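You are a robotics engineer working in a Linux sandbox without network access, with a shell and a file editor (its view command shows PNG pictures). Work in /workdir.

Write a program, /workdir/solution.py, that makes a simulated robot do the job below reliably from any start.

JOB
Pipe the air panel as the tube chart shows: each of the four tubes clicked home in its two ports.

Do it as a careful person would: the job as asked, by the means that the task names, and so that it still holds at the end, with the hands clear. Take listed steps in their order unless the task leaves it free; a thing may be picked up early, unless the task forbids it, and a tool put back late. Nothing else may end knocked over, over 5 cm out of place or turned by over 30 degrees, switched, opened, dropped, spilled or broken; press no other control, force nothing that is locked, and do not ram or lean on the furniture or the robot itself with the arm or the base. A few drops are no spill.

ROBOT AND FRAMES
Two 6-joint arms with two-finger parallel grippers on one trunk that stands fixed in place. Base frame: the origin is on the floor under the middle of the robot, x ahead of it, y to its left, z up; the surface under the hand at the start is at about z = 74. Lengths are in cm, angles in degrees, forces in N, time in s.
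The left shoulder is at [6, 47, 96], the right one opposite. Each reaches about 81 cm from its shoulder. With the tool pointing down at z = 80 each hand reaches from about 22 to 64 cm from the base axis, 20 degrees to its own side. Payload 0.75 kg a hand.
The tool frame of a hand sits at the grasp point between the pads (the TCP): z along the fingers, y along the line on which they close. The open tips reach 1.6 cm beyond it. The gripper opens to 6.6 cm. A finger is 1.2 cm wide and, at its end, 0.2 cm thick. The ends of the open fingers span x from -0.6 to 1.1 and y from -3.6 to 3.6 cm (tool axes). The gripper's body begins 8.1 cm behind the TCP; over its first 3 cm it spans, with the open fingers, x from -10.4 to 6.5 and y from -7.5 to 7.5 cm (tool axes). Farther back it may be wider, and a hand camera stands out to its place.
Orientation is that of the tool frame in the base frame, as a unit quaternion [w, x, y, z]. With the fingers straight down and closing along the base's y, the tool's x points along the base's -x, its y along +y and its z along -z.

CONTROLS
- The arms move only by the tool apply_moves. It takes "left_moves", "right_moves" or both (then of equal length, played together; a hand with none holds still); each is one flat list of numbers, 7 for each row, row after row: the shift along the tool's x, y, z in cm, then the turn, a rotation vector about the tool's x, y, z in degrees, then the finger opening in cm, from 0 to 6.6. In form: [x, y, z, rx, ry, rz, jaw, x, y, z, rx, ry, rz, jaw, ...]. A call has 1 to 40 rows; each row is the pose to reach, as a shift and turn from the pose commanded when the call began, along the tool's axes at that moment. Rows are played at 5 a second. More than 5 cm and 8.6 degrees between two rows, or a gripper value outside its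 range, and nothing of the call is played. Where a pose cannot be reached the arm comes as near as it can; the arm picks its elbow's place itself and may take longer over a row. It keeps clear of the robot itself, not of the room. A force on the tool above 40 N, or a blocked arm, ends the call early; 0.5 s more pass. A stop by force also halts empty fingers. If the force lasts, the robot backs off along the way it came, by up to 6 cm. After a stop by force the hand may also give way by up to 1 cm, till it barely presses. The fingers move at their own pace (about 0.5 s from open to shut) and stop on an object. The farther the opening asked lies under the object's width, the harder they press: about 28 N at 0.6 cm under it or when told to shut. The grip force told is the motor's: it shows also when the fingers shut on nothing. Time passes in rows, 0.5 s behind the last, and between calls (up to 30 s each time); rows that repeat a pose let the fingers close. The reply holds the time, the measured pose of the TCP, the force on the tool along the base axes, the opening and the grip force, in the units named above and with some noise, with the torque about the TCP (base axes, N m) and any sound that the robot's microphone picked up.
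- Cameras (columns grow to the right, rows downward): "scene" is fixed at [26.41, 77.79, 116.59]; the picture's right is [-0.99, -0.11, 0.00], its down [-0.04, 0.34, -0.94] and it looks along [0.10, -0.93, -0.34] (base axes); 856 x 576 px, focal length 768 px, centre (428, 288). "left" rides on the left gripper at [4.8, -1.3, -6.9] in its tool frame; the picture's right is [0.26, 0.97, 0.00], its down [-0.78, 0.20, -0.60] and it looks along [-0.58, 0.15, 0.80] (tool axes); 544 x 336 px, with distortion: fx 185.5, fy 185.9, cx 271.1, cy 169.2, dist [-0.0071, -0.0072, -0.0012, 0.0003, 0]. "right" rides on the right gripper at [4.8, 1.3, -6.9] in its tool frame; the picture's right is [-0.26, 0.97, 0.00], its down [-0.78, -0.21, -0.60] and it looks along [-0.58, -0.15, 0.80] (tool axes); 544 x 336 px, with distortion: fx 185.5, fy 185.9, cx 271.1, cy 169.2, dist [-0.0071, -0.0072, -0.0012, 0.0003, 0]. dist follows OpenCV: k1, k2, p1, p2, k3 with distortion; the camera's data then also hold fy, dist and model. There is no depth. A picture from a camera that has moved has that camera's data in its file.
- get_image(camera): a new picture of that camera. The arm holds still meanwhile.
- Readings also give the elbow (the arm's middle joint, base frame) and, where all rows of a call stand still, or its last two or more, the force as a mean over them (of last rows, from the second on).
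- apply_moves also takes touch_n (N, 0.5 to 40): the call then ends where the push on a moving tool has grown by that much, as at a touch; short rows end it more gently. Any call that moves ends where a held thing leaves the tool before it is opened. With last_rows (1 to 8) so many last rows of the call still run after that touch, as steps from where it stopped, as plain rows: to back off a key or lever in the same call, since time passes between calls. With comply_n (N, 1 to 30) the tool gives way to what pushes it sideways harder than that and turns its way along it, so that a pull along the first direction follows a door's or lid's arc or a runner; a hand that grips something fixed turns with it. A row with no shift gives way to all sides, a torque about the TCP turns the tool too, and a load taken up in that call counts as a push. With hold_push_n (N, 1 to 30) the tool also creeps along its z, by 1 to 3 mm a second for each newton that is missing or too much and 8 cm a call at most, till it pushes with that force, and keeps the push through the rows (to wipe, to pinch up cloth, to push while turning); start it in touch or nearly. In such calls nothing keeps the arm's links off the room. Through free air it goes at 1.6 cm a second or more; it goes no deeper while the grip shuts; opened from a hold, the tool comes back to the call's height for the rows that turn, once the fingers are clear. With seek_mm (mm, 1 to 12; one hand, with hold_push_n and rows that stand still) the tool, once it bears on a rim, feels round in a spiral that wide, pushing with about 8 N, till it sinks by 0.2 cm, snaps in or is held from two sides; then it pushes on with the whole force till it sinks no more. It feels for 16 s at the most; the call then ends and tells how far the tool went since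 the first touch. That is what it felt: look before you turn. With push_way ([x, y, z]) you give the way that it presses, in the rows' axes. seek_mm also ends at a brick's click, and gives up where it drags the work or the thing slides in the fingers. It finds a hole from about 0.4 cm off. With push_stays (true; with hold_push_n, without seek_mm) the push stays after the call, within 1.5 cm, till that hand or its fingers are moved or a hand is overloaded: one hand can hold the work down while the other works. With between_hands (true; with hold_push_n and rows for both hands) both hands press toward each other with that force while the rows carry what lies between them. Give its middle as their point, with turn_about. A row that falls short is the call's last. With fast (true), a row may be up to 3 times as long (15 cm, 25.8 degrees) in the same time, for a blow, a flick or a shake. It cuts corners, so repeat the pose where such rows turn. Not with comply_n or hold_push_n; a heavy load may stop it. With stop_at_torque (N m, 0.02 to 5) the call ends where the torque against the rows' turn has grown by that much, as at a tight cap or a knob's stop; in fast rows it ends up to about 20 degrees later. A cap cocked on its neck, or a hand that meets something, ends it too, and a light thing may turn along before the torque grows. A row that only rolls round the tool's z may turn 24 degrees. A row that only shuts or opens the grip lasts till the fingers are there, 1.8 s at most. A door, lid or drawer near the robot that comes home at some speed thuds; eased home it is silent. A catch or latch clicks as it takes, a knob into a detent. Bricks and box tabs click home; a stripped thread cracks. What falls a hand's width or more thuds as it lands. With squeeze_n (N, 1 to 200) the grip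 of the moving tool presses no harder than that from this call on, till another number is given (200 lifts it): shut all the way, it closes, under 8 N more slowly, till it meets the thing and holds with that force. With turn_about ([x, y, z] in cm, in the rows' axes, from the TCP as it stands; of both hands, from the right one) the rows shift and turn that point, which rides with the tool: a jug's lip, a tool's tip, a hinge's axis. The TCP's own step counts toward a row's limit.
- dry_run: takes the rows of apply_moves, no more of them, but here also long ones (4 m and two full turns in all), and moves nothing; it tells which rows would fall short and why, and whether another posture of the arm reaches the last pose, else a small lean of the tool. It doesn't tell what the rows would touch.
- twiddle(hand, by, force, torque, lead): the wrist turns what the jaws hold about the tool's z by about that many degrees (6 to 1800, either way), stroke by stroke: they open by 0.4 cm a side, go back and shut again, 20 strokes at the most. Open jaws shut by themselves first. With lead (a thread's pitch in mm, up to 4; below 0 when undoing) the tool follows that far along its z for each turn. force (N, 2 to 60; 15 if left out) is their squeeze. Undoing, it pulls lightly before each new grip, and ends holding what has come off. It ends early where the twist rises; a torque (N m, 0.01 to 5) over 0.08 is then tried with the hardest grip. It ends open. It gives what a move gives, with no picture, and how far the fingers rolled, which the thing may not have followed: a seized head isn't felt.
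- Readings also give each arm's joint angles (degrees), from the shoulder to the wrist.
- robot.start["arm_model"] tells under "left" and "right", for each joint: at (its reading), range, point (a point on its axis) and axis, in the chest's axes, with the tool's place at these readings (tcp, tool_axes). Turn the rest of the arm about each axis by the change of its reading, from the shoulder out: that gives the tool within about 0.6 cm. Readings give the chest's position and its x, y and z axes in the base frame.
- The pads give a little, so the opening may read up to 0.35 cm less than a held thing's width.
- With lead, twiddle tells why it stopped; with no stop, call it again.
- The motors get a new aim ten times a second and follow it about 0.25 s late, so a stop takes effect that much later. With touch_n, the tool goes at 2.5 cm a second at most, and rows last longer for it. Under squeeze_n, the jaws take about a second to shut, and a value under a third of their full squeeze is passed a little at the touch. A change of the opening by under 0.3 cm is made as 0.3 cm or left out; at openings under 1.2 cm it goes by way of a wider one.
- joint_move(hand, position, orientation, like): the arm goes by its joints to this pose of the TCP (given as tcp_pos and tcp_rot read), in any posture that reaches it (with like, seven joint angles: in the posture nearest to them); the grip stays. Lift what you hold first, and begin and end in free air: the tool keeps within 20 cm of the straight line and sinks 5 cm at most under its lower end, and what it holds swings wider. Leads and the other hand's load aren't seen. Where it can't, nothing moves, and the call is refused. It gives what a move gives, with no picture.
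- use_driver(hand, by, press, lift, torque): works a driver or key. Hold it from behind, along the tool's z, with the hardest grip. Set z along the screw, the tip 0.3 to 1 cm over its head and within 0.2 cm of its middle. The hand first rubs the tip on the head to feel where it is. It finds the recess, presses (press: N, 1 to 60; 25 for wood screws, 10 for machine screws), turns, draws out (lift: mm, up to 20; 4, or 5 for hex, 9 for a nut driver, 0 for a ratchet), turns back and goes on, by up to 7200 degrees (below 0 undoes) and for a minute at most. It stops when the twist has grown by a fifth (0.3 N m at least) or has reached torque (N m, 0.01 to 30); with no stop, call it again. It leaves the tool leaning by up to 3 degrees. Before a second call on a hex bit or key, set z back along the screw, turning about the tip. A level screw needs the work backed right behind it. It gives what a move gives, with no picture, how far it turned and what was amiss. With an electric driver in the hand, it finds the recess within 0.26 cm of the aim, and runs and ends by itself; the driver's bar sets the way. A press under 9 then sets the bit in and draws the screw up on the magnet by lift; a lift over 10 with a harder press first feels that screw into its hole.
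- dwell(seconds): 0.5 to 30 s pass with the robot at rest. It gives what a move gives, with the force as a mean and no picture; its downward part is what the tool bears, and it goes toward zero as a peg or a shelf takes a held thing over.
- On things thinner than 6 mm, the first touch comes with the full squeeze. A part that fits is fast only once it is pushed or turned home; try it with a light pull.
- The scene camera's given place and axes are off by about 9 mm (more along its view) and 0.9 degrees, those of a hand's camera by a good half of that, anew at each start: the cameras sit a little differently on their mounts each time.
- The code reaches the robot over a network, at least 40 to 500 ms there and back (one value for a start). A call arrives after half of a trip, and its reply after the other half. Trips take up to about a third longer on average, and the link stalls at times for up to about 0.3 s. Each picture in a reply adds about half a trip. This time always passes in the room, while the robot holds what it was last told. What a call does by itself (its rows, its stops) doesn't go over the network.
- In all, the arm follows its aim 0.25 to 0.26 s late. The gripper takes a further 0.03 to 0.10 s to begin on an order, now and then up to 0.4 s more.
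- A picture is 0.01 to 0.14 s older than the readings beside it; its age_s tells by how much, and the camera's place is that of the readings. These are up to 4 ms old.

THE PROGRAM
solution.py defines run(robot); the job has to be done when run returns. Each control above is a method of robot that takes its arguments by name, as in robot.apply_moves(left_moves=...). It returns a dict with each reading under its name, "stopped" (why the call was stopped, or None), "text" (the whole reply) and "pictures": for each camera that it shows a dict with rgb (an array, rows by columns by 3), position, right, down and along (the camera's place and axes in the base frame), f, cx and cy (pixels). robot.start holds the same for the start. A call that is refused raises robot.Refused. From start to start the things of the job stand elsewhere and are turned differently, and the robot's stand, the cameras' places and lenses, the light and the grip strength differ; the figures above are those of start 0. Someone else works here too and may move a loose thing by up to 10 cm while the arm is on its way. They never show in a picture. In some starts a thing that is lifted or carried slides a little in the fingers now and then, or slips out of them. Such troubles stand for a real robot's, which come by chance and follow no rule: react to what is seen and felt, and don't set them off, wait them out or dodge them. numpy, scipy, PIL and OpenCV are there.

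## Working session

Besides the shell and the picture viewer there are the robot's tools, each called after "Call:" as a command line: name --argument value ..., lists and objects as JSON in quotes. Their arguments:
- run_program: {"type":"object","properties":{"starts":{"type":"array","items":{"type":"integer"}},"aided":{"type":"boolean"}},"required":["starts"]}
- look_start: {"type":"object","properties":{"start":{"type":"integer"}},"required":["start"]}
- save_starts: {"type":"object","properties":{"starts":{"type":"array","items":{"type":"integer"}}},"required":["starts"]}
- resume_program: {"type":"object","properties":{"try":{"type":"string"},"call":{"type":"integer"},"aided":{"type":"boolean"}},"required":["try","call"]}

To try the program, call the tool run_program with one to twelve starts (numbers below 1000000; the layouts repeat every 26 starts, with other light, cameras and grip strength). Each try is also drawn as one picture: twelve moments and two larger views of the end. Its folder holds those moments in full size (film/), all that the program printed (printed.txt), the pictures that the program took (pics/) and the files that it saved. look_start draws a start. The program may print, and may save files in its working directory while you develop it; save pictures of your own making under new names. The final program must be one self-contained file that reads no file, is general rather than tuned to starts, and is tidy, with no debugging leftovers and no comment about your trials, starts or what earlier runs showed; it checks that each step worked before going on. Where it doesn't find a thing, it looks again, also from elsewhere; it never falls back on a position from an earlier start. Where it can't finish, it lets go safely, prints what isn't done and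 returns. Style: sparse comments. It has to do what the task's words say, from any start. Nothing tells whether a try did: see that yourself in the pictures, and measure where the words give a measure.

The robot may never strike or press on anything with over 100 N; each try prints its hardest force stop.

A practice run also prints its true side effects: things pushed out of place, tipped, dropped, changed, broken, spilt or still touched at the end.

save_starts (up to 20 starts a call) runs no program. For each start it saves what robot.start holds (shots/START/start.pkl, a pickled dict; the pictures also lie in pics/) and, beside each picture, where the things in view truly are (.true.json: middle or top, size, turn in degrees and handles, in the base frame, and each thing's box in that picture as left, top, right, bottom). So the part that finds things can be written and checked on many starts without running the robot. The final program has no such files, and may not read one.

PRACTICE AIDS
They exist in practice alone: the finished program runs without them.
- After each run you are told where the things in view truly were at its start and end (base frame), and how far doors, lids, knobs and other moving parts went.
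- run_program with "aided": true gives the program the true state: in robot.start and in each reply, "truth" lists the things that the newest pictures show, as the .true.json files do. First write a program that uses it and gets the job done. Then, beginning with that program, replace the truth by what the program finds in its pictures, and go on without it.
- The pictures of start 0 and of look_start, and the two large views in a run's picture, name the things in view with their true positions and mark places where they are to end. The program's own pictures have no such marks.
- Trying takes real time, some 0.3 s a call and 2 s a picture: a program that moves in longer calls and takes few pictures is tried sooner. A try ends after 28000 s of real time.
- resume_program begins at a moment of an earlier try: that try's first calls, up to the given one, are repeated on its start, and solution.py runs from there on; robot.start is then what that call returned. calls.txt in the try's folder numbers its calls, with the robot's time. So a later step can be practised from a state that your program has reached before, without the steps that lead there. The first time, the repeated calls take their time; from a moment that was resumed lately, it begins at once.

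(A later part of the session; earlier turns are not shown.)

```bash
cd /workdir && cat src/e_arm.py src/f_room.py
```

```text
def finger(opening, side):
    """Corners of a finger's outer part, in the tool frame."""
    y = opening / 2
    return np.array([[x, side * (y + d), 1.64] for x in (-0.16, 0.82) for d in (0, 0.18)]
                    + [[x, side * (y + d), -3.0] for x in (-1.81, 1.76) for d in (0.45, 2.18)])


def finger_root(opening, side):
    y = opening / 2
    return np.array([[x, side * (y + d), z] for x, z, ds in ((-1.8, -3, (0.45, 2.2)), (1.8, -3, (0.45, 2.2)), (-3.1, -6.5, (0.6, 3.3)),
                                                             (2.5, -4.4, (0.55, 2.9)), (2.9, -5.4, (0.6, 3.2)), (2.4, -6.5, (0.6, 3.3))) for d in ds])


class Arm:
    """One arm: its kinematics, its moves, and where its tool truly is (p, R)."""
    JOINTS = [0, 1, 3, 4, 5, 6]

    def __init__(self, robot, side):
        self.robot, self.side = robot, side
        start = robot.start
        model = start['arm_model'][side]
        self.sign = 1 if side == 'right' else -1
        points = np.array(model['point']) @ np.array(start['chest axes']) + start['chest position']
        self.shoulder = points[1]
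        self.upper = np.linalg.norm(points[3] - points[1])
        self.fore = np.linalg.norm(points[5] - points[3])
        self.hand = np.linalg.norm(np.subtract(model['tcp'], model['point'][5]))
        arm = points[3] - points[1]
        self.kink = np.degrees(np.arctan2(arm @ heading(self.sign * model['at'][0]), arm[2])) - model['at'][1]
        self.limits = np.array(model['range'])[self.JOINTS]
        self.error = np.zeros(9)
        self.spread = np.diag(np.r_[np.radians([0.6, 0.8, 1.2, 2.5, 2.5, 3.0]), 0.6, 0.6, 0.6] ** 2)
        self.q = np.array(start[side + '_joint angles'])[self.JOINTS]
        self.read(start)
        self.aim, self.jaw = (self.read_p, self.read_R), self.opening
        view = View(start['pictures'][side])
        self.told_mount = self.mount = (self.read_R.T @ (view.p - self.read_p), self.read_R.T @ view.R)

    def forward(self, q):
        """Tool place, tool axes, and the joints' points and axes."""
        s = self.sign
        a = np.radians(q * [s, 1, 1, s, 1, s])
        Y = np.eye(3)[1]
        R1 = rot(UP * a[0])
        elbow = self.shoulder + R1 @ rot(Y * (a[1] + np.radians(self.kink))) @ UP * self.upper
        R3 = R1 @ rot(Y * (a[1] + a[2]))
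        wrist = elbow + R3[:, 2] * self.fore
        R4 = R3 @ rot(UP * a[3])
        R = R4 @ rot(Y * a[4]) @ rot(UP * a[5])
        points = np.array([self.shoulder, self.shoulder, elbow, wrist, wrist, wrist])
        axes = np.array([s * UP, R1[:, 1], R1[:, 1], s * R3[:, 2], R4[:, 1], s * R[:, 2]])
        return wrist + self.hand * R[:, 2], R, points, axes

    def inverse(self, p, R):
        """Joint angles with the wrist bent as at the start, or None out of reach."""
        d = p - self.hand * R[:, 2] - self.shoulder
        span, u, f = np.linalg.norm(d), self.upper, self.fore
        if not 15 < span < u + f:
            return None
        turn = np.arctan2(d[1], d[0])
        slope = np.arctan2(np.hypot(d[0], d[1]), d[2])
        upper = slope - np.arccos((u * u + span * span - f * f) / (2 * u * span))
        fore = slope + np.arccos((f * f + span * span - u * u) / (2 * f * span))
        W = (rot(UP * turn) @ rot([0, fore, 0])).T @ R
        wrist = [np.arctan2(W[1, 2], W[0, 2]), np.arccos(np.clip(W[2, 2], -1, 1)), np.arctan2(W[2, 1], -W[2, 0])]
        q2 = np.degrees(upper) - self.kink
        s = self.sign
        return np.array([s * np.degrees(turn), q2, np.degrees(fore) - q2, *np.degrees(wrist) * [s, 1, s]])

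    def slack(self, q):
        """Degrees to the nearest joint limit or to a straight wrist."""
        if q is None:
            return -90.0
        return min(np.min(q - self.limits[:, 0]), np.min(self.limits[:, 1] - q), q[4] - 10)

    def lever(self, q, point):
        """Shift and turn of a point on the tool for each part of the arm's error."""
        _, _, points, axes = self.forward(q)
        return np.block([[np.cross(axes, point - points).T, np.eye(3)], [axes.T, np.zeros((3, 3))]])

    def read(self, reply):
        q = np.array(reply[self.side + '_joint angles'])[self.JOINTS]
        travel = np.abs(q - self.q)
        travel = np.minimum(travel + 0.3 * travel.max(), 50)
        self.spread += np.diag(np.r_[np.radians([0.04, 0.05, 0.06, 0.2, 0.2, 0.2]) ** 2 * (travel + 0.3), [2e-4 * travel.max()] * 3])
        self.q = q
        self.read_p = np.array(reply[self.side + '_tcp_pos'], float)
        self.read_R = Rotation.from_quat(np.roll(reply[self.side + '_tcp_rot'], -1)).as_matrix()
        self.opening = reply[self.side + '_opening']
        self.force = np.array(reply[self.side + '_ft_force'])
        self.settle()

    def settle(self):
        e = self.lever(self.q, self.read_p) @ self.error
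        self.p, self.R = self.read_p + e[:3], rot(e[3:]) @ self.read_R

    def as_read(self, p, R):
        """The reading at which the tool truly has this pose."""
        q = self.inverse(p, R)
        e = self.lever(self.q if q is None else q, p) @ self.error
        return p - e[:3], rot(-e[3:]) @ R

    def reach(self, p, R):
        return self.inverse(*self.as_read(p, R))

    def play(self, poses, **options):
        """Commands these poses, given as readings, row by row."""
        for first in range(0, len(poses), 40):
            p0, R0 = self.aim
            chunk = poses[first:first + 40]
            rows = [np.r_[R0.T @ (p - p0), np.degrees(rotvec(R0.T @ R)), self.jaw] for p, R in chunk]
            reply = self.robot.apply_moves(**{self.side + '_moves': [float(v) for v in np.concatenate(rows)]}, **options)
            self.read(reply)
            cut = reply['stopped'] or 'out of reach' in reply['text'] or 'hold_push_n' in options
            self.aim = (self.read_p, self.read_R) if cut else chunk[-1]
            if reply['stopped']:
                break
        return reply

    def line(self, start, end, step):
        turn = rotvec(end[1] @ start[1].T)
        n = int(max(1, np.ceil(np.linalg.norm(end[0] - start[0]) / step), np.ceil(np.degrees(np.linalg.norm(turn)) / 6)))
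        return [(start[0] + (end[0] - start[0]) * t, rot(turn * t) @ start[1]) for t in np.arange(1, n + 1) / n]

    def nudge(self, shift, turn=(0, 0, 0), step=1.5, rest=1, **options):
        """Shifts and turns the command, so that what the tool lags behind it stays as it is."""
        poses = self.line(self.aim, (self.aim[0] + shift, rot(turn) @ self.aim[1]), step)
        return self.play(poses + poses[-1:] * rest, **options)

    def shift_to(self, p, R, **options):
        return self.nudge(p - self.p, rotvec(R @ self.R.T), **options)

    def grip(self, jaw, rows=1, **options):
        self.jaw = jaw
        return self.play([self.aim] * rows, **options)

    def picture(self):
        """A view from the hand's camera, placed by the best knowledge of the arm."""
        return self.place(View(self.robot.get_image(camera=self.side)['pictures'][self.side]))

    def place(self, view):
        view.p, view.R = self.p + self.R @ self.mount[0], self.R @ self.mount[1]
        view.hidden = self.finger_mask(self.in_tool(view), (-1, 1))
        return view

    def finger_mask(self, local, sides):
        mask = np.zeros(local.light.shape, np.uint8)
        for side in sides:
            for corners in (finger(self.opening, side), finger_root(self.opening, side)):
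                cv2.fillConvexPoly(mask, cv2.convexHull(np.round(local.project(corners) * 4).astype(np.int32)), 1, shift=2)
        return mask.astype(np.float32)

    def in_tool(self, view):
        local = copy.copy(view)
        local.p, local.R = self.R.T @ (view.p - self.p), self.R.T @ view.R
        return local

    def on_held(self, view):
        """A view in the tool frame, with what may hide a held plug masked."""
        local = self.in_tool(view)
        local.hidden = self.finger_mask(local, (np.sign(local.p[1]),) if abs(local.p[1]) > 0.7 else ())
        return local

    def calibrate(self, shots):
        """Finds the camera's true place on the hand from the fingers' outlines; shots are (view, opening)."""
        e, prior = np.zeros(6), firmness(0.4, 0.35)
        for reach in (22, 14, 8, 4, 3, 3):
            rows, offsets = [], []
            for view, opening in shots:
                local = copy.copy(view)
                local.p, local.R = self.told_mount
                local = local.moved(e)
                for side in (-1, 1):
                    X, n = local.outline(finger(opening, side), 3.0)
                    offset, before, behind = find_edges(255 - view.light, local.project(X), n, reach)
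                    ok = (X[:, 2] > -2.4) & (before > 160) & (255 - behind > 1.4 * (255 - before) + 10)
                    g = local.slopes(X, n)
                    rows.append(np.hstack([-g, np.cross(g, X - local.p)])[ok])
                    offsets.append(offset[ok])
            A, d, step = np.vstack(rows), np.concatenate(offsets), np.zeros(6)
            for _ in range(5):
                w = 0.5 / (1 + ((d - A @ step) / (0.3 * reach)) ** 2) ** 2
                step = np.linalg.solve(A.T @ (A * w[:, None]) + prior, A.T @ (w * d) - prior @ e)
            e = e + step
        self.mount = (self.told_mount[0] + e[:3], rot(e[3:]) @ self.told_mount[1])
        return int(np.sum(np.abs(d - A @ step) < 0.7))

    def register(self, view, panel, rng):
        """Corrects the arm's error by the panel in the picture. Tells how many edge points agreed."""
        H = self.lever(self.q, view.p)
        cov = H @ self.spread @ H.T + np.linalg.inv(firmness(0.03, 0.1))
        e, info, good = panel.register(view, 1.5 * cov, rng)
        if good >= 30:
            weight = np.linalg.inv(1.5 * cov)
            gain = 1.5 * self.spread @ H.T @ weight
            left = np.linalg.inv(info + weight)
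            self.error = self.error + gain @ e
            self.spread = self.spread + gain @ (left / 1.5 - cov) @ gain.T
            self.settle()
            self.place(view)
        return good


def prism(outline, half_width, step=1.5):
    """Points all over a body with this x-z outline."""
    corners = np.array(outline, float)
    ring = np.vstack([np.linspace(a, b, int(np.linalg.norm(b - a) / step) + 1, endpoint=False)
                      for a, b in zip(corners, np.roll(corners, -1, 0))])
    return np.array([[x, y, z] for y in np.linspace(-half_width, half_width, int(2 * half_width / step) + 2) for x, z in ring])


HAND_BODY = np.vstack([prism([(-10.6, -9.5), (-11.8, -11.7), (-8.0, -13.7), (-3.5, -13.5), (-3.5, -11.5), (-6.8, -11.3)], 2.1),
                       prism([(-2.6, -8.1), (1.2, -8.1), (2.4, -9.8), (-3.3, -9.8)], 6.5),
                       prism([(-3.3, -11), (2, -11), (2.3, -23), (-2.6, -23)], 2.8, 2.5)])
HAND_CAMERA = prism([(5.3, -6.9), (6.4, -8.3), (5.1, -9.3), (3.9, -7.9)], 0.9, 1.0)


def hand_points(arm, opening):
    """Points on the hand in the tool frame, and the margin that each should keep."""
    fingers = []
    for side in (-1, 1):
        corners = finger(opening, side)
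        fingers += [corners[:4] + t * (corners[4:] - corners[:4]) for t in (0, 0.15, 0.3, 0.5, 0.75)] + [finger_root(opening, side)]
    points = np.vstack([*fingers, HAND_BODY, HAND_CAMERA + [0, 1.5 * arm.sign, 0]])
    return points, np.minimum(0.08 * np.linalg.norm(points[:, [0, 2]] - [-0.16, 1.64], axis=1), 1.5)


def box_distance(P, x0, x1, y0, y1, top):
    d = np.stack([np.maximum(x0 - P[..., 0], P[..., 0] - x1), np.maximum(y0 - P[..., 1], P[..., 1] - y1), P[..., 2] - top], -1)
    return np.linalg.norm(np.maximum(d, 0), axis=-1) + np.minimum(d.max(-1), 0)


def clearance(panel, X, spare=None):
    """Distance from points to the bench and all that stands on it, but for the port that is spared."""
    P = panel.local(X)
    boxes = [(*PLATE, PLATE_TOP + 0.3), (-0.9 - 0.7, 0.3, -12.0, -9.0, 77.0), (6.9, 8.9, -22.0, -17.0, 77.0),
             (-25, 30, -90, -39, 76.5), (-1, 7, -48, -40.5, 84), (-22, 9, 34, 62, 78)] + [(*b, BLOCK_TOP) for b in BLOCKS]
    d = [P[..., 2] - TABLE, np.maximum((13.5 + 0.5 * (P[..., 2] - TABLE) - P[..., 0]) * 0.89, np.abs(P[..., 1] + 14) - 42)]
    d += [box_distance(P, *box) for box in boxes]
    for name, (x, y) in PORTS.items():
        if name != spare:
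            d.append(box_distance(P, x - 0.7, x + 0.7, y - 0.7, y + 0.7, MOUTH + 3.0 * (name in panel.filled)))
    return np.min(d, 0)


def grip_point(slant, bite):
    """Where the middle of a plug's body lies in the tool frame, its stem slanted from the fingers' line."""
    s, c = np.sin(np.radians(slant)), np.cos(np.radians(slant))
    return (0.82 * s + 1.64 * c - 0.7) * np.array([s, 0, c]) + (0.16 * c + 1.64 * s - bite) * np.array([-c, 0, s])


def grip_pose(plug, slant, way, bite):
    """The tool's pose on a plug; way is the side to which the fingers pass it."""
    s, c = np.sin(np.radians(slant)), np.cos(np.radians(slant))
    d = unit(way - (way @ plug.a) * plug.a)
    x, z = s * plug.a - c * d, c * plug.a + s * d
    R = np.column_stack([x, np.cross(z, x), z])
    return plug.c - R @ grip_point(slant, bite), R


def upright_pose(held, azimuth, tip):
    """The tool's pose that puts a held plug's tip there, stem down."""
    y = unit(np.eye(3)[1] - held.a[1] * held.a)
    side = np.cross(UP, heading(azimuth))
    R = np.column_stack([np.cross(side, -UP), side, -UP]) @ np.array([np.cross(y, held.a), y, held.a])
    return tip - R @ held.at(TIP), R


def route(arm, p, R, height, step=3.0):
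    """Readings that lead up to a height, over and down to a pose; the wrist turns joint by joint."""
    p0, R0 = arm.read_p, arm.read_R
    p1, R1 = arm.as_read(p, R)
    a, b = p0 + UP * max(height - p0[2], 0), p1 + UP * max(height - p1[2], 0)
    qa, qb = arm.inverse(a, R0), arm.inverse(b, R1)
    qa, qb = arm.q if qa is None else qa, arm.inverse(p1, R1) if qb is None else qb
    n = int(max(1, np.linalg.norm(b - a) / step, np.abs(qb - qa).max() / 5)) + 1
    poses = [(p0, R0), (a, R0)]
    for t in np.arange(1, n + 1) / n:
        swing, turned = arm.forward(qa + t * (qb - qa))[:2]
        straight = a + t * (b - a)
        poses.append((straight if arm.slack(arm.inverse(straight, turned)) > 1 else swing, turned))
    poses.append((p1, R1))
    return [pose for start, end in zip(poses, poses[1:]) if np.linalg.norm(end[0] - start[0]) + np.abs(end[1] - start[1]).sum() > 1e-3
            for pose in arm.line(start, end, step)] or [(p1, R1)]
```

```bash
cd /workdir && cat src/g_find.py src/x_log.py lib.py t8.py
```

```text
def thick_spots(view, mask):
    """Pixels at which a colour is too thick to be a tube on the table."""
    solid = cv2.morphologyEx((mask > 0.5).astype(np.uint8), cv2.MORPH_CLOSE, np.ones((2, 2), np.uint8))
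    width = cv2.GaussianBlur(cv2.distanceTransform(solid, cv2.DIST_L2, 5), (0, 0), 1.0)
    px = np.argwhere((width >= ndimage.maximum_filter(width, 5)) & (width > 1.3))[:, ::-1].astype(float)
    radius = BODY_R * view.f[0] / np.maximum(view.depth(view.on_level(px, TABLE + BODY_R)), 3)
    spots = []
    for i in np.argsort(-sample(width, px) / radius):
        if sample(width, px[i]) > 0.5 * radius[i] and all(np.linalg.norm(px[i] - s) > 1.2 * radius[i] for s in spots):
            spots.append(px[i])
    return np.reshape(spots[:40], (-1, 2))


def likeness(view, mask, c, a):
    """Up to 1: how much the picture shows a body at each c, with the tube behind it and no colour ahead."""
    ray = unit(c - view.p)
    side = unit(np.cross(a, ray))
    ahead = np.cross(ray, side)
    slope = np.abs(np.sum(a * ray, 1, keepdims=True))
    half = BODY_HALF * np.sqrt(1 - slope ** 2) + BODY_R * slope

    def seen(*places):
        X = np.array([c + (k * half + gap) * ahead + s * y * side for k, gap, y in places for s in (-1, 1)])
        return sample(mask, view.project(X))

    body = seen((0, 0, 0.52), (0.6, 0, 0.5), (-0.6, 0, 0.48), (0.8, 0, 0.2), (-0.8, 0, 0.2)).mean(0)
    flank = seen((0, 0, 1.1), (0.6, 0, 1.1), (-0.6, 0, 1.1), (-1, -0.5, 0.75)).mean(0)
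    front = seen((1, 0.4, 0.15), (1, 0.4, 0.5), (1, 1.0, 0.15)).mean(0)
    tail = (seen((-1, -0.45, 0.12)).max(0) + seen((-1, -1.1, 0.18)).max(0)) / 2
    return body - 0.8 * flank - 0.7 * front - 0.3 * (1 - tail)


def in_field(panel, X):
    P = panel.local(X)
    return (X[:, 0] > 15) & (np.abs(P[:, 1] - 1) < 42) & (X[:, 2] < 95) & (clearance(panel, X) > 0.1)


def find_plugs(panel, views, colour, rng):
    """The loose plugs of a colour that the pictures show, the clearest first."""
    masks = []
    for view in views:
        mask = view.share(colour).copy()
        for name in PORTS:
            if colour in ('blue', panel.filled.get(name)) and view.depth(panel.port(name)) > 3:
                top = MOUTH + 2.7 * (panel.filled.get(name) == colour)
                view.paint(mask, cylinder(panel.port(name, COLLAR_FOOT - 0.1), panel.port(name, top + 0.1), 0.95), 0)
        masks.append(mask)
    rays = [view.ray(thick_spots(view, mask)) for view, mask in zip(views, masks)]
    places = [view.p + d * (TABLE + BODY_R - view.p[2]) / np.minimum(d[:, 2:], -0.01) for view, d in zip(views, rays)]
    for i, j in itertools.combinations(range(len(views)), 2):
        a, b, base = rays[i][:, None], rays[j][None], views[j].p - views[i].p
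        n = np.cross(a, b)
        s, t = (np.sum(np.cross(base, d) * n, -1, keepdims=True) / np.maximum(np.sum(n * n, -1, keepdims=True), 1e-6) for d in (b, a))
        first, second = views[i].p + s * a, views[j].p + t * b
        meet = (np.linalg.norm(first - second, axis=-1) < 1.0) & (first[..., 2] > TABLE + 1.1) & (np.minimum(s, t)[..., 0] > 6)
        places.append((first + second)[meet] / 2)
    places = np.vstack(places)
    places = places[in_field(panel, places)]

    def score(c, a, sight):
        lowest = np.minimum(c[:, 2] - BODY_HALF * np.abs(a[:, 2]) - BODY_R * np.hypot(a[:, 0], a[:, 1]), c[:, 2] + TIP * a[:, 2] - STEM_R)
        total = -0.8 * np.maximum(TABLE - 0.15 - lowest, 0) - 0.25 * np.maximum(np.abs(a[:, 2]), a[:, 2] * 2) - 0.15 * np.clip(lowest - TABLE, 0, 1)
        for view, mask, shown in zip(views, masks, sight):
            if shown:
                total = total + np.maximum(likeness(view, mask, c, a) - 0.3, -0.12)
        return total

    ways = np.array([heading(h) * np.cos(t) + UP * np.sin(t) for t in np.radians([0, -30, -60, 30]) for h in range(0, 360, 15)])
    found = []
    for place in places:
        sight = [panel.in_sight(view, place[None] + 0.4 * UP)[0] for view in views]
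        c, a = np.tile(place, (len(ways), 1)), ways
        for spread in (1.0, 0.6, 0.3, 0):
            values = score(c, a, sight)
            k = values.argmax()
            if values[k] < -0.1 or not spread:
                break
            c = np.vstack([c[k], c[k] + spread * rng.normal(size=(150, 3)) * [0.4, 0.4, 0.2 if len(views) > 1 else 0.1]])
            a = unit(np.vstack([a[k], a[k] + spread * rng.normal(size=(150, 3)) * 0.25]))
        found.append((c[k:k + 1], a[k:k + 1], sight))
    plugs = []
    while found and len(plugs) < 2:
        values = [score(*f)[0] for f in found]
        c, a, _ = found.pop(int(np.argmax(values)))
        if max(values) < 0.22:
            break
        plugs.append(Plug(colour, c[0], a[0]))
        plugs[-1].cover = max(values)
        for view, mask in zip(views, masks):
            if view.depth(c[0]) > 3:
                view.paint(mask, plugs[-1].body(), 0)
    return plugs


import pickle
class Log:
    def __init__(self, robot):
        self.r = robot; self.start = robot.start; self.Refused = robot.Refused; self.items = [('start', {}, robot.start)]
    def __getattr__(self, name):
        f = getattr(self.r, name)
        def g(**kw):
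            out = f(**kw)
            self.items.append((name, kw, out))
            return out
        return g
    def save(self):
        pickle.dump(self.items, open('log.pkl', 'wb'))
NOTES = []
def note(*a):
    np.set_printoptions(precision=2, suppress=True, linewidth=200)
    NOTES.append(' '.join('%.2f' % x if isinstance(x, float) else str(x) for x in a))
def extra(r):
    return [l for l in r['text'].split('\n') if not l.startswith(('t:', 'left_', 'right_', 'chest', 'left joints', 'right joints'))]
import glob, pickle, numpy as np
for _f in sorted(glob.glob('/workdir/src/[a-w]_*.py')): exec(compile(open(_f).read(),_f,'exec'))
np.set_printoptions(precision=2,suppress=True,linewidth=170)
def load(i): return pickle.load(open(f'/workdir/shots/{i}/start.pkl','rb'))
def grid(ims,cols,out='v/z.png'):
    ims=list(ims)
    while len(ims)%cols: ims.append(ims[0]*0)
    cv2.imwrite(out,np.vstack([np.hstack(ims[i:i+cols]) for i in range(0,len(ims),cols)]))
def canvas(v,k=2): return cv2.resize(np.clip(v.rgb,0,255).astype(np.uint8)[...,::-1],None,fx=k,fy=k,interpolation=cv2.INTER_CUBIC)
def dots(im,px,k=2,col=(255,0,255),r=0):
    for q in np.reshape(px,(-1,2)):
        cv2.circle(im,(int(round((q[0]+.5)*k-.5)),int(round((q[1]+.5)*k-.5))),r,col,-1)
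from lib import *
import time, json, sys
exec(open('src/x_log.py').read())
rng=np.random.default_rng(0)
def setup(s):
    v=View(s['pictures']['scene']); pan,e=find_panel(v,rng); views=[v.moved(e)]; d=[]
    class F: start=s
    for side in('left','right'):
        a=Arm(F,side); w=View(s['pictures'][side]); a.calibrate([(w,a.opening)]); a.spread[6:,6:]=np.eye(3)*[2,2,.3]
        p=a.p; g=a.register(a.place(w),pan,rng)
        if g>=30: views.append(w); d.append(a.p-p)
    return pan,views,np.mean(d,0)
for i in map(int,sys.argv[1:]) if sys.argv[1:] else range(26):
    s=load(i); pan,views,d=setup(s); T={}
    for c in('scene','left','right'):
        for t in json.load(open(f'shots/{i}/pics/000_{c}.true.json'))['things']:
            if 'tube plug' in t['name']: T[tuple(t.get('centre') or t['middle'])]=t
    O=np.array([52.3 if i in(6,13,16,20) else 47.3,5*round((pan.origin[1]-d[1]+.2)/5)-.2,0])
    t0=time.time(); out=[]
    for col in CHART:
        P=find_plugs(pan,views,col,rng); tr=[np.array(k) for k,t in T.items() if t['name'].startswith(col)]; o=col[0]+':'
        for p in P:
            m=pan.local(p.at(.7))+O; e=min((m-t for t in tr),key=np.linalg.norm)
            o+=' %.1f(%.1f)'%(np.linalg.norm(e),p.cover)+('' if abs(p.a[2])<.25 else '^%.0f'%np.degrees(np.arcsin(p.a[2])))
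        if len(P)<len(tr): o+=' MISS'
        out.append(o)
    print(i,len(views),' | '.join(out),'%.1fs'%(time.time()-t0))
```

```bash
cd /workdir && cat e3.py e4.py e5.py e6.py; cat stiff3.py fric.py sheet.py zoom.py; ls runs; cat shots/0/pics/000_scene.true.json | head -c 2500
```

```text
def true_plugs(truth, colour):
    ends = np.array([t['corners'] for t in truth if t['name'] == colour + ' air tube'][0])
    out = []
    for t in truth:
        if t['name'] == colour + ' tube plug':
            c = np.array(t['centre']); a = unit(c - ends[np.argmin(np.linalg.norm(ends - c, axis=1))])
            out.append((Plug(colour, c - 0.7 * a, a), t['tilt']))
    return out

class Exp:
    def __init__(self, robot, O):
        self.robot = robot; self.panel = Panel(O, 0); self.rng = np.random.default_rng(0)
        self.arms = {s: Arm(robot, s) for s in ('left', 'right')}
        for s, a in self.arms.items():
            v = View(robot.start['pictures'][s]); a.calibrate([(v, a.opening)]); a.register(a.place(v), self.panel, self.rng)
    def n(self): return '#%d' % (len(self.robot.items) - 1)
    def look(self, arm):
        v = arm.picture(); p = arm.p; g = arm.register(v, self.panel, self.rng); note(self.n(), 'look', g, arm.p - p); return v
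    def go(self, arm, p, R, h):
        poses = route(arm, p, R, h); r = arm.play(poses + poses[-1:]); note(self.n(), 'go', arm.p - p, arm.q, extra(r))
    def truth(self, colour):
        return true_plugs(self.robot.get_image(camera='scene')['truth'], colour)
    def pick(self, arm, plug, slant=53):
        arm.jaw = 3.2
        p, R = grip_pose(plug, slant, -UP, 0.63)
        self.go(arm, p + 5 * UP, R, 88)
        for h, reaches in ((2.0, (12, 8, 5, 3, 2, 2)), (0.0, (8, 5, 3, 2, 2)), (0, (5, 3, 2, 2))):
            v = self.look(arm); plug = plug.fitted([v], firmness([1, 1, .3], [5, 5, 15]), reaches)
            p, R = grip_pose(plug, slant, -UP, 0.63)
            note('plug', plug.c, plug.a, plug.cover, 'to go', p - arm.p, np.degrees(rotvec(R @ arm.R.T)))
            r = arm.shift_to(p + h * UP, R); note(self.n(), 'err', arm.p - p - h * UP, arm.force, extra(r))
        r = arm.grip(0.0, 2); note('grip', arm.opening, r[arm.side + '_grasp_force'])
        held = Plug(plug.colour, arm.R.T @ (plug.c - arm.p) * [1, 0, 1], arm.R.T @ plug.a * [1, 0, 1])
        note('expected', held.c, held.a)
        arm.nudge(4 * UP)
        return self.in_hand(arm, self.look(arm), held)
    def in_hand(self, arm, v, held):
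        loc = arm.in_tool(v); loc.hidden = arm.finger_mask(v, (arm.sign,))
        f = held.fitted([loc], firmness([.5, .05, .5], [2, 10, 2]))
        note('held', f.c, 'slant', np.degrees(np.arctan2(f.a[0], f.a[2])), 'yaw', np.degrees(f.a[1]), 'cover', f.cover, 'sd', np.sqrt(np.diag(f.cov))[[0, 2, 4]] * [1, 1, 57], 'open', arm.opening)
        t = self.robot.items[-1][2].get('truth')
        try:
            c = arm.p + arm.R @ f.c; a = arm.R @ f.a
            T, tilt = min(true_plugs(t, held.colour), key=lambda x: np.linalg.norm(x[0].c - c))
            note('   est-truth', c - T.c, 'tilt est', angle(a, -UP), 'true', tilt)
        except Exception as e: note('no truth')
        return f
    def insert(self, arm, held, port, az, **kw):
        m = self.panel.port(port)
        self.go(arm, *upright_pose(held, az, m + 3 * UP), 87)
        for i, h in enumerate((1.2, 0.7, 0.6, 0.6)):
            held = self.in_hand(arm, self.look(arm), held)
            tip = arm.p + arm.R @ held.at(TIP); note('tip', tip - m, 'axis', arm.R @ held.a)
            if i >= 2 and np.linalg.norm((tip - m)[:2]) < 0.12: break
            arm.shift_to(*upright_pose(held, az, m + h * UP))
        self.robot.get_image(camera='scene')
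        p0 = arm.p
        r = arm.play([arm.aim] * 10, push_way=[float(x) for x in arm.read_R.T @ (arm.read_R @ arm.R.T @ -UP)], **kw)
        note(self.n(), 'push', r['t'], arm.p - p0, arm.force, extra(r))
        held = self.in_hand(arm, self.look(arm), held)
        tip = arm.p + arm.R @ held.at(TIP); note('tip', tip - m, 'axis', arm.R @ held.a)
        self.robot.get_image(camera='scene')
        r = arm.grip(2.6, 2); note(extra(r))
        self.panel.filled[port] = held.colour
        arm.nudge(-4 * arm.R[:, 2] + UP); self.look(arm)
        arm.nudge(-8 * arm.R[:, 2] + 3 * UP); self.look(arm)

def run(robot):
    robot = Log(robot)
    try:
        X = Exp(robot, [47.3, -0.2]); L, Rr = X.arms['left'], X.arms['right']
        X.go(Rr, np.array([28, -34, 98.]), tool_axes(20, 0), 98)
        plug = max(true_plugs(robot.start['truth'], 'red'), key=lambda x: x[0].c[1])[0]
        held = X.pick(L, plug)
        X.insert(L, held, 'A', -25, hold_push_n=20, seek_mm=4)
        X.go(L, np.array([28, 34, 98.]), tool_axes(-20, 0), 92)
        plug = min(X.truth('red'), key=lambda x: x[0].c[2])[0]; note('free', plug.c, plug.a)
        held = X.pick(Rr, plug)
        X.insert(Rr, held, 'PUSH', 60, hold_push_n=20, seek_mm=4)
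        X.go(Rr, np.array([28, -34, 98.]), tool_axes(20, 0), 92)
        X.truth('red')
    finally:
        robot.save(); open('notes.txt', 'w').write('\n'.join(NOTES))
def run(robot):
    robot = Log(robot)
    try:
        import pickle
        robot.start = pickle.loads(START)
        a = Arm(robot, 'right')
        r = robot.dwell(seconds=0.5); a.read(r); a.jaw = 2.6
        a.aim = (a.read_p, a.read_R); p0, R0 = a.aim
        def plug():
            t=robot.get_image(camera='right')['truth']
            return [(x['centre'],x['tilt'],x['yaw'],x['foot_top_z']) for x in t if x['name']=='red tube plug' and x['centre'][2]>78]
        note(plug())
        a.nudge(3 * UP)
        for _ in range(2): a.shift_to(p0 + 2.7 * UP, R0); note(a.p - p0)
        a.grip(0.55, 3); note(a.opening, plug())
        Kp = np.array([43,265,227,10.4,37.1,10.4])
        a.nudge(-0.8 * UP); note(a.p - p0, a.force, plug())
        p1, R1 = a.read_p, a.read_R; q1 = a.q
        for F in (5, 10, 15, 20, 25, 30, 35, 0):
            J = a.lever(q1, p1 + R1 @ [0.82, 0, 1.64])[:, :6]; J[:3] /= 100
            dq = np.degrees(J.T @ [0, 0, -F, 0, 0, 0] / (Kp * [1, .7, .7, 1, 1.3, 1]))
            f0 = a.forward(q1); f1 = a.forward(q1 + dq)
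            aim = (p1 + f1[0] - f0[0], f1[1] @ f0[1].T @ R1)
            poses = a.line(a.aim, aim, 1.0)
            r = a.play(poses + poses[-1:] * 3)
            note(F, a.read_p - p0, np.degrees(rotvec(a.read_R @ R0.T)), r['right_mean force'], r['right_moment'], extra(r), plug())
            if r['stopped']: break
    finally:
        robot.save(); print('\n'.join(NOTES))
KP = np.array([43, 185, 160, 10.4, 48, 10.4])
def run(robot):
    robot = Log(robot)
    try:
        import pickle
        robot.start = pickle.loads(START)
        side, port, az = 'right', 'PUSH', 60
        held = Plug('red', [0.24, -0.04, 1.34], [np.sin(np.radians(58)), 0, np.cos(np.radians(58))])
        panel = Panel([47.3, -0.2], 0); rng = np.random.default_rng(0)
        a = Arm(robot, side); v = View(robot.start['pictures'][side]); a.calibrate([(v, a.opening)]); a.register(a.place(v), panel, rng)
        r = robot.dwell(seconds=0.5); a.read(r); a.jaw = 0; a.aim = (a.read_p, a.read_R)
        m = panel.port(port)
        def tip(): return a.p + a.R @ held.at(TIP) - m
        def look():
            v = a.picture(); g = a.register(v, panel, rng)
            t = robot.items[-1][2]['truth']
            loc = a.in_tool(v); loc.hidden = a.finger_mask(v, (a.sign,))
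            f = held.fitted([loc], firmness([.5, .05, .5], [2, 10, 2]))
            return g, tip(), 'fit', f.c, round(np.degrees(np.arctan2(f.a[0], f.a[2]))), [(x['centre'], x['tilt']) for x in t if x['name'] == 'red tube plug' and x['centre'][2] > 78]
        a.nudge(1.0 * UP); note(*look())
        h = heading(az); s = np.cross(UP, h)
        for du, dv in [(0, 0), (0.15, 0), (-0.15, 0), (0, 0.15), (0, -0.15), (0.3, 0), (-0.3, 0), (0, 0.3), (0, -0.3)]:
            goal = du * h + dv * s
            a.shift_to(*upright_pose(held, az, m + goal + 1.5 * UP)); tr = []
            for z in (1.0, 0.6, 0.3):
                a.nudge(goal + z * UP - tip()); tr.append(tip() - goal)
            for _ in range(2):
                if np.linalg.norm((tip() - goal)[:2]) > 0.06: a.nudge((goal - tip()) * [1, 1, 0]); tr.append(tip() - goal)
            note('GOAL', du, dv, goal, *tr)
            note('   above', *look())
            r = a.nudge(-0.9 * UP, step=0.3, rest=2)
            note('   down ', *look(), r[side + '_mean force'], extra(r))
            a.nudge(2 * UP)
    finally:
        robot.save(); open('notes.txt', 'w').write('\n'.join(NOTES))
def run(robot):
    robot = Log(robot)
    try:
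        import pickle
        robot.start = pickle.loads(START)
        side = 'right'; rng = np.random.default_rng(0)
        a = Arm(robot, side)
        r = robot.dwell(seconds=0.5); a.read(r); a.jaw = 0; a.aim = (a.read_p, a.read_R)
        point = np.array([2.5, 0, 2.8])
        def tip(): return a.read_p + a.read_R @ point
        def Q(): return a.inverse(a.read_p, a.read_R)
        a.nudge(4 * UP)
        cmd = a.inverse(*a.aim); back = np.array([-1.0, -2.2, 1.4, 0, 0, 0])
        def go(c0, c1, ts): a.play([a.forward(c0 + (c1 - c0) * t)[:2] for t in ts])
        for name, ts in [('3', (0.5, 1, 1)), ('lin8', list(np.arange(1, 9) / 8) + [1]), ('ease', (0.4, 0.7, 0.85, 0.93, 0.97, 1, 1)), ('two calls', None)]:
            out = []
            for k in range(7):
                go(cmd, cmd + back, (0.5, 1))
                if ts: go(cmd + back, cmd, ts)
                else: go(cmd + back, cmd, (0.45, 0.9)); go(cmd + back, cmd, (0.95, 1))
                out.append(np.r_[tip(), Q()])
            out = np.array(out); note(name, 'mean', out.mean(0), 'sd', out.std(0, ddof=1))
        out = []
        for k in range(7):
            a.play([a.aim] * 3); out.append(np.r_[tip(), Q()])
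        note('still', np.array(out))
        out = []
        for k in range(10):
            cmd = cmd + [0.05, 0.1, -0.05, 0, 0, 0]; a.play([a.forward(cmd)[:2]] * 2); out.append(np.r_[tip(), cmd - Q()])
        note('creep', np.array(out))
    finally:
        robot.save(); open('notes.txt', 'w').write('\n'.join(NOTES))
from t3 import *
log0,rb=replay('005_start0'); rows=[]
for d in ['007_start0','008_start0','009_start0']:
    log=pickle.load(open(f'runs/{d}/log.pkl','rb')); a=Arm(rb,'right'); a.read(log[1][2]); a.aim=(a.read_p,a.read_R)
    for n,kw,r in log[2:]:
        if n!='apply_moves' or r['stopped']: continue
        m=np.reshape(kw['right_moves'],(-1,7))[-1]; p0,R0=a.aim
        a.aim=(p0+R0@m[:3],R0@rot(np.radians(m[3:6]))); a.read(r)
        qc=a.inverse(*a.aim); qm=a.inverse(a.read_p,a.read_R)
        J=a.lever(a.q,a.read_p)[:,:6]; W=np.r_[np.array(r.get('right_mean force',r['right_ft_force']))/100,r['right_moment']]
        rows.append(np.r_[qc-qm,-J.T@W]); print(d[:3],rows[-1][:6],rows[-1][6:])
rows=np.array(rows)
for j in range(6):
    x,y=np.radians(rows[:,j]),rows[:,6+j]
    A=np.c_[x,np.ones(len(x))]; k=np.linalg.lstsq(A,y,rcond=None)[0]
    print(j,'k',k,'corr %.2f'%np.corrcoef(x,y)[0,1],'res %.2f'%(y-A@k).std())
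from t3 import *
for d in ['005_start0','004_start4','004_start9','004_start24']:
    log,rb=replay(d); arms={s:Arm(rb,s) for s in ('left','right')}
    print(d)
    for i,(n,kw,r) in enumerate(log):
        if n!='apply_moves': continue
        for s,a in arms.items():
            if s+'_moves' not in kw: continue
            M=np.reshape(kw[s+'_moves'],(-1,7)); p0,R0=a.aim
            poses=[a.aim]+[(p0+R0@m[:3],R0@rot(np.radians(m[3:6]))) for m in M]; aim=poses[-1]
            q0=a.inverse(a.read_p,a.read_R); a.read(r)
            cut=r['stopped'] or 'out of reach' in r['text'] or 'hold_push_n' in kw
            a.aim=(a.read_p,a.read_R) if cut else aim
            if cut: continue
            Q=[a.inverse(*p) for p in poses]; qm=a.inverse(a.read_p,a.read_R)
            if any(q is None for q in Q) or qm is None or np.abs(qm-a.q).max()>3: continue
            last=Q[-1]-Q[max(0,len(Q)-5)]
            if d in('005_start0','004_start4'): print(i,s[0],'last',' '.join('%6.1f'%x for x in last),' moved',' '.join('%6.2f'%x for x in np.clip(qm-q0,-9,9)),' lag',' '.join('%5.2f'%x for x in Q[-1]-qm))
import sys, cv2, numpy as np, glob, os
def sheet(files, out, cols=3, scale=1.0, rot=True):
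    ims=[]
    for f in files:
        im=cv2.imread(f)
        if 'scene' in f: im=cv2.resize(im[140:576,40:746],(544,336),interpolation=cv2.INTER_AREA)
        elif rot: im=im[::-1,::-1].copy()
        im=cv2.resize(im,None,fx=scale,fy=scale,interpolation=cv2.INTER_CUBIC)
        cv2.putText(im,os.path.basename(f)[:-4],(5,18),0,0.6,(0,255,255),2)
        ims.append(im)
    while len(ims)%cols: ims.append(ims[0]*0)
    cv2.imwrite(out,np.vstack([np.hstack(ims[i:i+cols]) for i in range(0,len(ims),cols)]))
if __name__=='__main__':
    d=sys.argv[1]; cols=int(sys.argv[2]); sc=float(sys.argv[3])
    fs=[sorted(glob.glob(f'{d}/pics/{int(n):03d}_*.png'))[0] for n in sys.argv[4:]]
    sheet(fs,'v/s.png',cols,sc)
import sys, cv2, numpy as np, glob
d=sys.argv[1]; cols=int(sys.argv[2]); ims=[]
for n in sys.argv[3:]:
    f=sorted(glob.glob(f'{d}/pics/{int(n):03d}_*.png'))[0]
    im=cv2.imread(f)[::-1,::-1]
    im=cv2.resize(im[130:290,212:332],None,fx=3.2,fy=3.2,interpolation=cv2.INTER_CUBIC)
    im=(255*(im/255.)**0.75).astype(np.uint8)
    cv2.putText(im,f.split('/')[-1][:-4],(5,18),0,0.6,(0,255,255),2); ims.append(im)
while len(ims)%cols: ims.append(ims[0]*0)
cv2.imwrite('v/s.png',np.vstack([np.hstack(ims[i:i+cols]) for i in range(0,len(ims),cols)]))
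003_start0
004_start24
004_start4
004_start9
005_start0
006_start0
007_start0
008_start0
009_start0
010_start0
011_start0
012_start0
{"time_s": 0.0, "things": [{"name": "blue air tube", "centre": [34.1, -13.1, 74.4], "corners": [[33.3, 1.4, 74.7], [34.9, -27.7, 74.7], [34.9, -27.7, 74.7], [33.3, 1.4, 74.7]], "top_z": 74.8, "box": [444, 309, 458, 401]}, {"name": "blue tube plug", "centre": [33.2, 3.2, 74.7], "size": [1.5, 1.5, 4.0], "yaw": 11.0, "tilt": 90, "foot_top_z": [74.0, 75.5], "box": [439, 400, 454, 425]}, {"name": "blue tube plug", "centre": [35.0, -29.5, 74.7], "size": [1.5, 1.5, 4.0], "yaw": 11.0, "tilt": 90, "foot_top_z": [74.0, 75.5], "box": [450, 300, 460, 315]}, {"name": "yellow air tube", "centre": [29.2, 4.8, 74.6], "corners": [[25.2, -9.3, 74.9], [25.2, -9.3, 74.9], [32.9, 18.9, 74.7], [32.9, 18.9, 74.7]], "top_z": 75.0, "box": [435, 365, 522, 495]}, {"name": "yellow tube plug", "centre": [33.4, 20.6, 74.7], "size": [1.5, 1.5, 4.0], "yaw": -7.0, "tilt": 90, "foot_top_z": [74.0, 75.5], "box": [416, 491, 442, 525]}, {"name": "yellow tube plug", "centre": [24.8, -11.0, 74.8], "size": [1.5, 1.5, 4.0], "yaw": 78.0, "tilt": 85, "foot_top_z": [73.9, 75.7], "box": [514, 355, 530, 373]}, {"name": "red air tube", "centre": [38.2, -6.0, 74.4], "corners": [[38.3, 8.6, 74.7], [38.1, -20.6, 74.7], [38.1, -20.6, 74.7], [38.3, 8.6, 74.7]], "top_z": 74.8, "box": [393, 327, 430, 432]}, {"name": "red tube plug", "centre": [38.3, 10.4, 74.7], "size": [1.5, 1.5, 4.0], "yaw": 5.0, "tilt": 90, "foot_top_z": [74.0, 75.5], "box": [383, 430, 401, 458]}, {"name": "red tube plug", "centre": [38.1, -22.4, 74.7], "size": [1.5, 1.5, 4.0], "yaw": 3.0, "tilt": 90, "foot_top_z": [74.0, 75.5], "box": [423, 316, 435, 333]}, {"name": "green air tube", "centre": [26.5, -5.5, 74.4], "corners":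 [[25.4, -20.1, 74.7], [25.4, -20.1, 74.7], [27.0, 9.1, 74.7], [27.0, 9.1, 74.7]], "top_z": 74.8, "box": [499, 332, 521, 440]}, {"name": "green tube plug", "centre": [27.1, 10.9, 74.7], "size": [1.5, 1.5, 4.0], "yaw": 57.0, "tilt": 90, "foot_top_z": [74.0, 75.5], "box": [491, 439, 508, 468]}, {"name": "green tube plug", "centre": [25.3, -21.9, 74.7], "size": [1.5, 1.5, 4.0], "yaw": 6.0, "tilt": 90, "foot_top_z": [74.0, 75.5], "box": [513, 322, 525, 339]}, {"name": "magnet ring", "centre": [28.5, -44.5, 74.4], "size": [4.7, 4.7, 0.8], "yaw": -90.0, "tilt": 0, "foot_top_z": [74.0, 74.8], "box": [487, 270, 515, 284]}, {"name": "stepped seal", "centre": [38.5, -44.5, 74.5], "size": [5.7, 5.7, 0.9], "yaw": -90.0, "tilt": 0, "foot_top_z": [74.0, 74.9], "box": [425, 267, 459, 282]}, {"name": "cylinder barrel", "centre": [50.0,
```

View /workdir/start0/pics/000_scene.png

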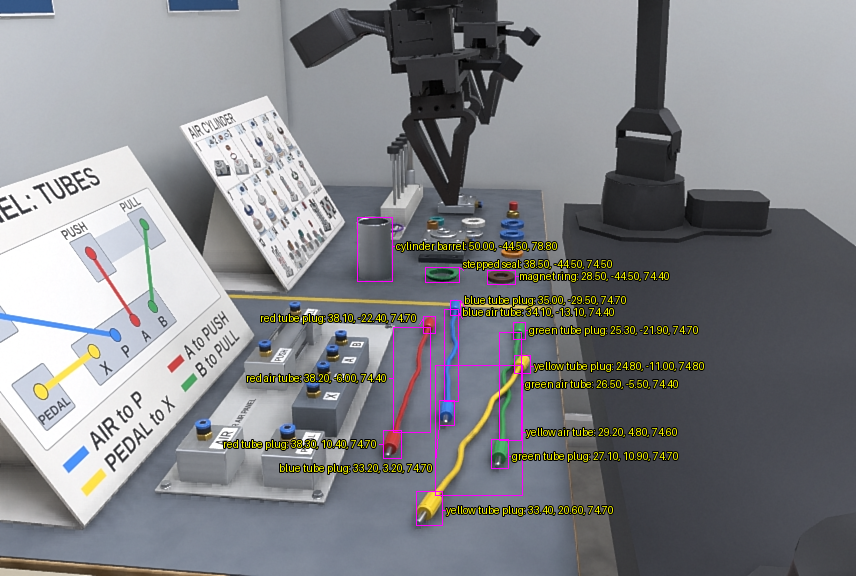

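```bash
cd /workdir && ls runs/005_start0 runs/005_start0/film runs/005_start0/pics | head -100; cat runs/005_start0/notes.txt; cat t3.py
```

```text
runs/005_start0:
calls.txt
film
film.png
log.pkl
notes.txt
pics
printed.txt
solution.py

runs/005_start0/film:
00_0s.png
01_14s.png
02_28s.png
03_39s.png
04_46s.png
05_59s.png
06_66s.png
07_83s.png
08_89s.png
09_95s.png
10_110s.png
11_111s.png

runs/005_start0/pics:
000_left.json
000_left.png
000_right.json
000_right.png
000_scene.json
000_scene.png
004_left.json
004_left.png
006_left.json
006_left.png
009_left.json
009_left.png
014_left.json
014_left.png
017_left.json
017_left.png
019_left.json
019_left.png
022_left.json
022_left.png
024_left.json
024_left.png
026_scene.json
026_scene.png
029_left.json
029_left.png
030_scene.json
030_scene.png
033_left.json
033_left.png
036_left.json
036_left.png
039_scene.json
039_scene.png
041_right.json
041_right.png
044_right.json
044_right.png
046_right.json
046_right.png
051_right.json
051_right.png
054_right.json
054_right.png
056_right.json
056_right.png
058_right.json
058_right.png
060_scene.json
060_scene.png
062_right.json
062_right.png
064_scene.json
064_scene.png
067_right.json
067_right.png
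070_right.json
070_right.png
073_scene.json
073_scene.png
#1 go [0.02 0.33 0.05] [ 31.2 -17.1 124.   -0.2  74.1   7.4] []
#2 go [ 0.41 -0.28  1.21] [ 58.1  70.   25.1 -22.9 113.  -36.8] []
#3 look 142 [0.68 0.07 0.37]
plug [38.32  9.74 74.55] [ 0.01  1.   -0.  ] 0.91 to go [-0.93  0.21 -6.51] [ 0.55 -0.73 -1.02]
#4 err [ 0.15  0.42 -0.1 ] [ 2.5 -4.8 -0.9] ['left hand out of reach, approached as far as the arm can: row 4 (row 4: joint 2 at its end (1 is at the shoulder); short by 1.2 cm and 0.0 degrees)']
#5 look 140 [-0.07 -0.08  0.08]
plug [38.26  9.68 74.7 ] [0.01 1.   0.01] 0.91 to go [-0.   -0.39 -1.77] [-0.3  -0.84 -0.92]
#6 err [0.25 0.11 1.58] [ 0.9 -1.4  0.6] ['left hand out of reach, approached as far as the arm can: row 2 (row 2: joint 2 at its end (1 is at the shoulder); short by 1.0 cm and 0.0 degrees)']
#7 look 129 [ 0.01 -0.03 -0.  ]
plug [38.26  9.68 74.71] [0.01 1.   0.01] 0.90 to go [-0.09 -0.1  -1.52] [ 0.49 -0.27 -0.22]
#8 err [-0.02  0.29  0.57] [ 1.  -2.8  0.3] ['left hand out of reach, approached as far as the arm can: row 2 (row 2: joint 2 at its end (1 is at the shoulder); short by 0.8 cm and 0.0 degrees)']
grip 1.35 28.00
expected [-0.28  0.    1.38] [ 0.8 -0.   0.6]
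#11 look 142 [0.01 0.   0.  ]
held [-0.29  0.02  1.44] slant 51.12 yaw -0.50 cover 0.75 sd [0.04 0.05 3.15] open 1.35
   est-truth [-0.07 -0.03 -0.14] tilt est 89.19 true 91
#12 go [-0.37 -0.28 -0.23] [ 61.3  41.7  81.6 -71.   26.9  88.1] []
#13 look 329 [-0.31  0.06 -0.29]
held [-0.3   0.05  1.41] slant 50.31 yaw -1.02 cover 0.68 sd [0.04 0.06 3.75] open 1.35
   est-truth [ 0.17 -0.01  0.  ] tilt est 0.57 true 2
tip [-0.67 -0.22  2.58] axis [ 0.01 -0.01 -1.  ]
#15 look 357 [-0.   -0.   -0.02]
held [-0.33  0.05  1.44] slant 50.13 yaw -0.73 cover 0.70 sd [0.04 0.06 3.82] open 1.35
   est-truth [ 0.23 -0.05  0.03] tilt est 0.57 true 3
tip [-0.04  0.26  1.51] axis [ 0.01  0.   -1.  ]
#17 look 332 [-0.01 -0.01  0.  ]
held [-0.38  0.08  1.5 ] slant 44.86 yaw -0.15 cover 0.70 sd [0.06 0.09 3.4 ] open 1.35
   est-truth [ 0.31 -0.02  0.02] tilt est 5.16 true 3
tip [ 0.27 -0.06  0.61] axis [ 0.08 -0.03 -1.  ]
#19 look 333 [-0.02 -0.02  0.01]
held [-0.39  0.09  1.53] slant 44.34 yaw 0.60 cover 0.77 sd [0.04 0.07 3.11] open 1.35
   est-truth [ 0.3   0.   -0.07] tilt est 0.47 true 9
tip [-0.28 -0.17  0.4 ] axis [-0.    0.01 -1.  ]
#22 push 44.90 [ 0.9  -0.34 -1.14] [-1.4  1.2  2.5] ['the left tool went since the first touch: [0.59, -0.14, -0.57]', 'stopped in row 10 (left hand): it sank and bears again, or is held from two sides; the commanded pose is now the measured one']
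#23 look 290 [0.01 0.05 0.01]
held [-0.45  0.05  1.47] slant 59.15 yaw 1.99 cover 0.70 sd [0.08 0.1  3.54] open 1.35
   est-truth [ 0.26 -0.06 -0.04] tilt est 10.77 true 16
tip [ 0.48 -0.13 -0.43] axis [-0.16  0.1  -0.98]
[]
#27 look 320 [ 0.01 -0.03  0.  ]
#29 look 328 [-0.   -0.02  0.01]
#30 go [ 0.08 -0.13  0.08] [ 32.2 -18.2 123.7  -1.4  71.7   9.9] []
free [ 37.68 -25.45  74.8 ] [-0.98 -0.22  0.  ]
#32 go [0.14 0.54 0.25] [29.4 45.1 77.9  9.5 93.4 10.6] []
#33 look 0 [0. 0. 0.]
plug [ 38.22 -25.34  74.96] [-0.97 -0.22 -0.01] 0.88 to go [ 0.36 -0.38 -5.15] [-0.09 -0.22  0.49]
#34 err [-0.33 -0.08 -0.2 ] [-2.5 -0.7  0.7] []
#35 look 0 [0. 0. 0.]
plug [ 38.27 -25.33  74.98] [-0.98 -0.22 -0.03] 0.86 to go [ 0.35  0.1  -1.76] [ 0.25 -1.68 -0.42]
#36 err [0.03 0.04 0.03] [-2.3 -0.5  3.8] []
#37 look 0 [0. 0. 0.]
plug [ 38.34 -25.33  75.09] [-0.97 -0.23 -0.05] 0.82 to go [-0.02  0.03  0.04] [ 0.16 -1.02  0.55]
#38 err [-0.01  0.02 -0.11] [1.4 1.3 7.7] []
grip 1.38 27.80
expected [ 0.3  -0.    1.09] [ 0.8  -0.    0.61]
#41 look 0 [0. 0. 0.]
held [ 0.29 -0.06  1.33] slant 57.04 yaw 0.18 cover 0.73 sd [0.04 0.06 3.26] open 1.35
   est-truth [0.49 0.07 0.1 ] tilt est 92.07 true 91
#42 go [-0.12 -0.09 -0.28] [  35.4   43.2   81.2   83.6   21.1 -101.1] []
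#43 look 131 [-0.86 -0.21 -0.35]
held [ 0.25 -0.05  1.35] slant 60.06 yaw -0.12 cover 0.48 sd [0.05 0.08 3.71] open 1.35
   est-truth [-0.04  0.8   0.41] tilt est 4.27 true 1
tip [-0.89 -0.45  2.32] axis [-0.04 -0.06 -1.  ]
#45 look 141 [-0.05 -0.05 -0.02]
held [ 0.22 -0.05  1.38] slant 58.30 yaw -0.19 cover 0.48 sd [0.05 0.08 3.4 ] open 1.35
   est-truth [0.02 0.82 0.45] tilt est 1.41 true 2
tip [-0.21  0.39  1.1 ] axis [ 0.02  0.02 -1.  ]
#47 look 136 [-0.01 -0.01  0.  ]
held [ 0.24 -0.04  1.34] slant 58.35 yaw -0.13 cover 0.57 sd [0.05 0.07 3.65] open 1.35
   est-truth [-0.01  0.74  0.43] tilt est 0.38 true 1
tip [-0.09  0.07  0.77] axis [ 0.01  0.   -1.  ]
#49 push 93.70 [ 0.14  0.07 -1.72] [-4.  -5.3  3.8] ['the right tool went since the first touch: [0.12, 0.12, -0.55]', 'stopped in row 10 (right hand): it sank and bears again, or is held from two sides; the commanded pose is now the measured one']
#50 look 138 [-0.04 -0.    0.01]
held [ 0.18 -0.04  1.36] slant 59.99 yaw 0.14 cover 0.36 sd [0.08 0.1  5.38] open 1.35
   est-truth [ 0.57 -0.09  1.16] tilt est 0.45 true 2
tip [ 0.21  0.24 -0.95] axis [-0.01  0.   -1.  ]
[]
#54 look 87 [-0.01 -0.02  0.04]
#56 look 74 [0.02 0.07 0.01]
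#57 go [ 0.23 -0.01  0.09] [ 29.5 -16.4 122.8  -0.1  73.5   6.6] []from lib import *
import sys
class Fake: pass
def replay(d):
    log=pickle.load(open(f'runs/{d}/log.pkl','rb')); rb=Fake(); rb.start=log[0][2]
    return log,rb
if __name__=='__main__':
  rng=np.random.default_rng(0); out=[]
  for d,O in [('003_start0',[47.3,-0.2]),('004_start4',[47.3,-0.2]),('004_start9',[47.3,-5.2]),('004_start24',[47.3,4.8])]:
    log,rb=replay(d); pan=Panel(O,0); arms={s:Arm(rb,s) for s in ('left','right')}
    for s,a in arms.items():
        shots=[(View(rb.start['pictures'][s]),a.opening)]
        print(s,a.calibrate(shots),a.mount[0]-a.told_mount[0],end=' ')
        for n,kw,r in log[1:]:
            if 'left_tcp_pos' in r: last=r
            if s in r['pictures'] and last[s+'_opening']>2 and len(shots)<4: shots.append((View(r['pictures'][s]),last[s+'_opening']))
        print(a.calibrate(shots),a.mount[0]-a.told_mount[0])
    fk=[]
    for n,kw,r in log[1:]:
        if 'left_tcp_pos' in r:
            for s,a in arms.items():
                if s+'_moves' in kw:
                    a.read(r); f=a.forward(a.q); fk.append(np.r_[f[0]-a.read_p,np.degrees(rotvec(f[1]@a.read_R.T))])
        for s,p in r['pictures'].items():
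            if s=='scene': continue
            a=arms[s]; rb.get_image=lambda camera: r
            v=a.picture(); p0,R0=a.p,a.R; good=a.register(v,pan,rng)
            if d=='004_start4': print(s,good,'innov',a.p-p0,np.degrees(rotvec(a.R@R0.T)),'x',np.degrees(a.error[:6]),a.error[6:])
            out.append((d,s,v,good,r['truth'],a.p,a.R,a.opening,a.mount,O))
    print('fk',np.abs(fk).max(0))
  pickle.dump([(d,s,{k:x for k,x in v.__dict__.items()},*rest) for d,s,v,*rest in out if rest[0]>60][::1],open('/tmp/t3.pkl','wb'))
```

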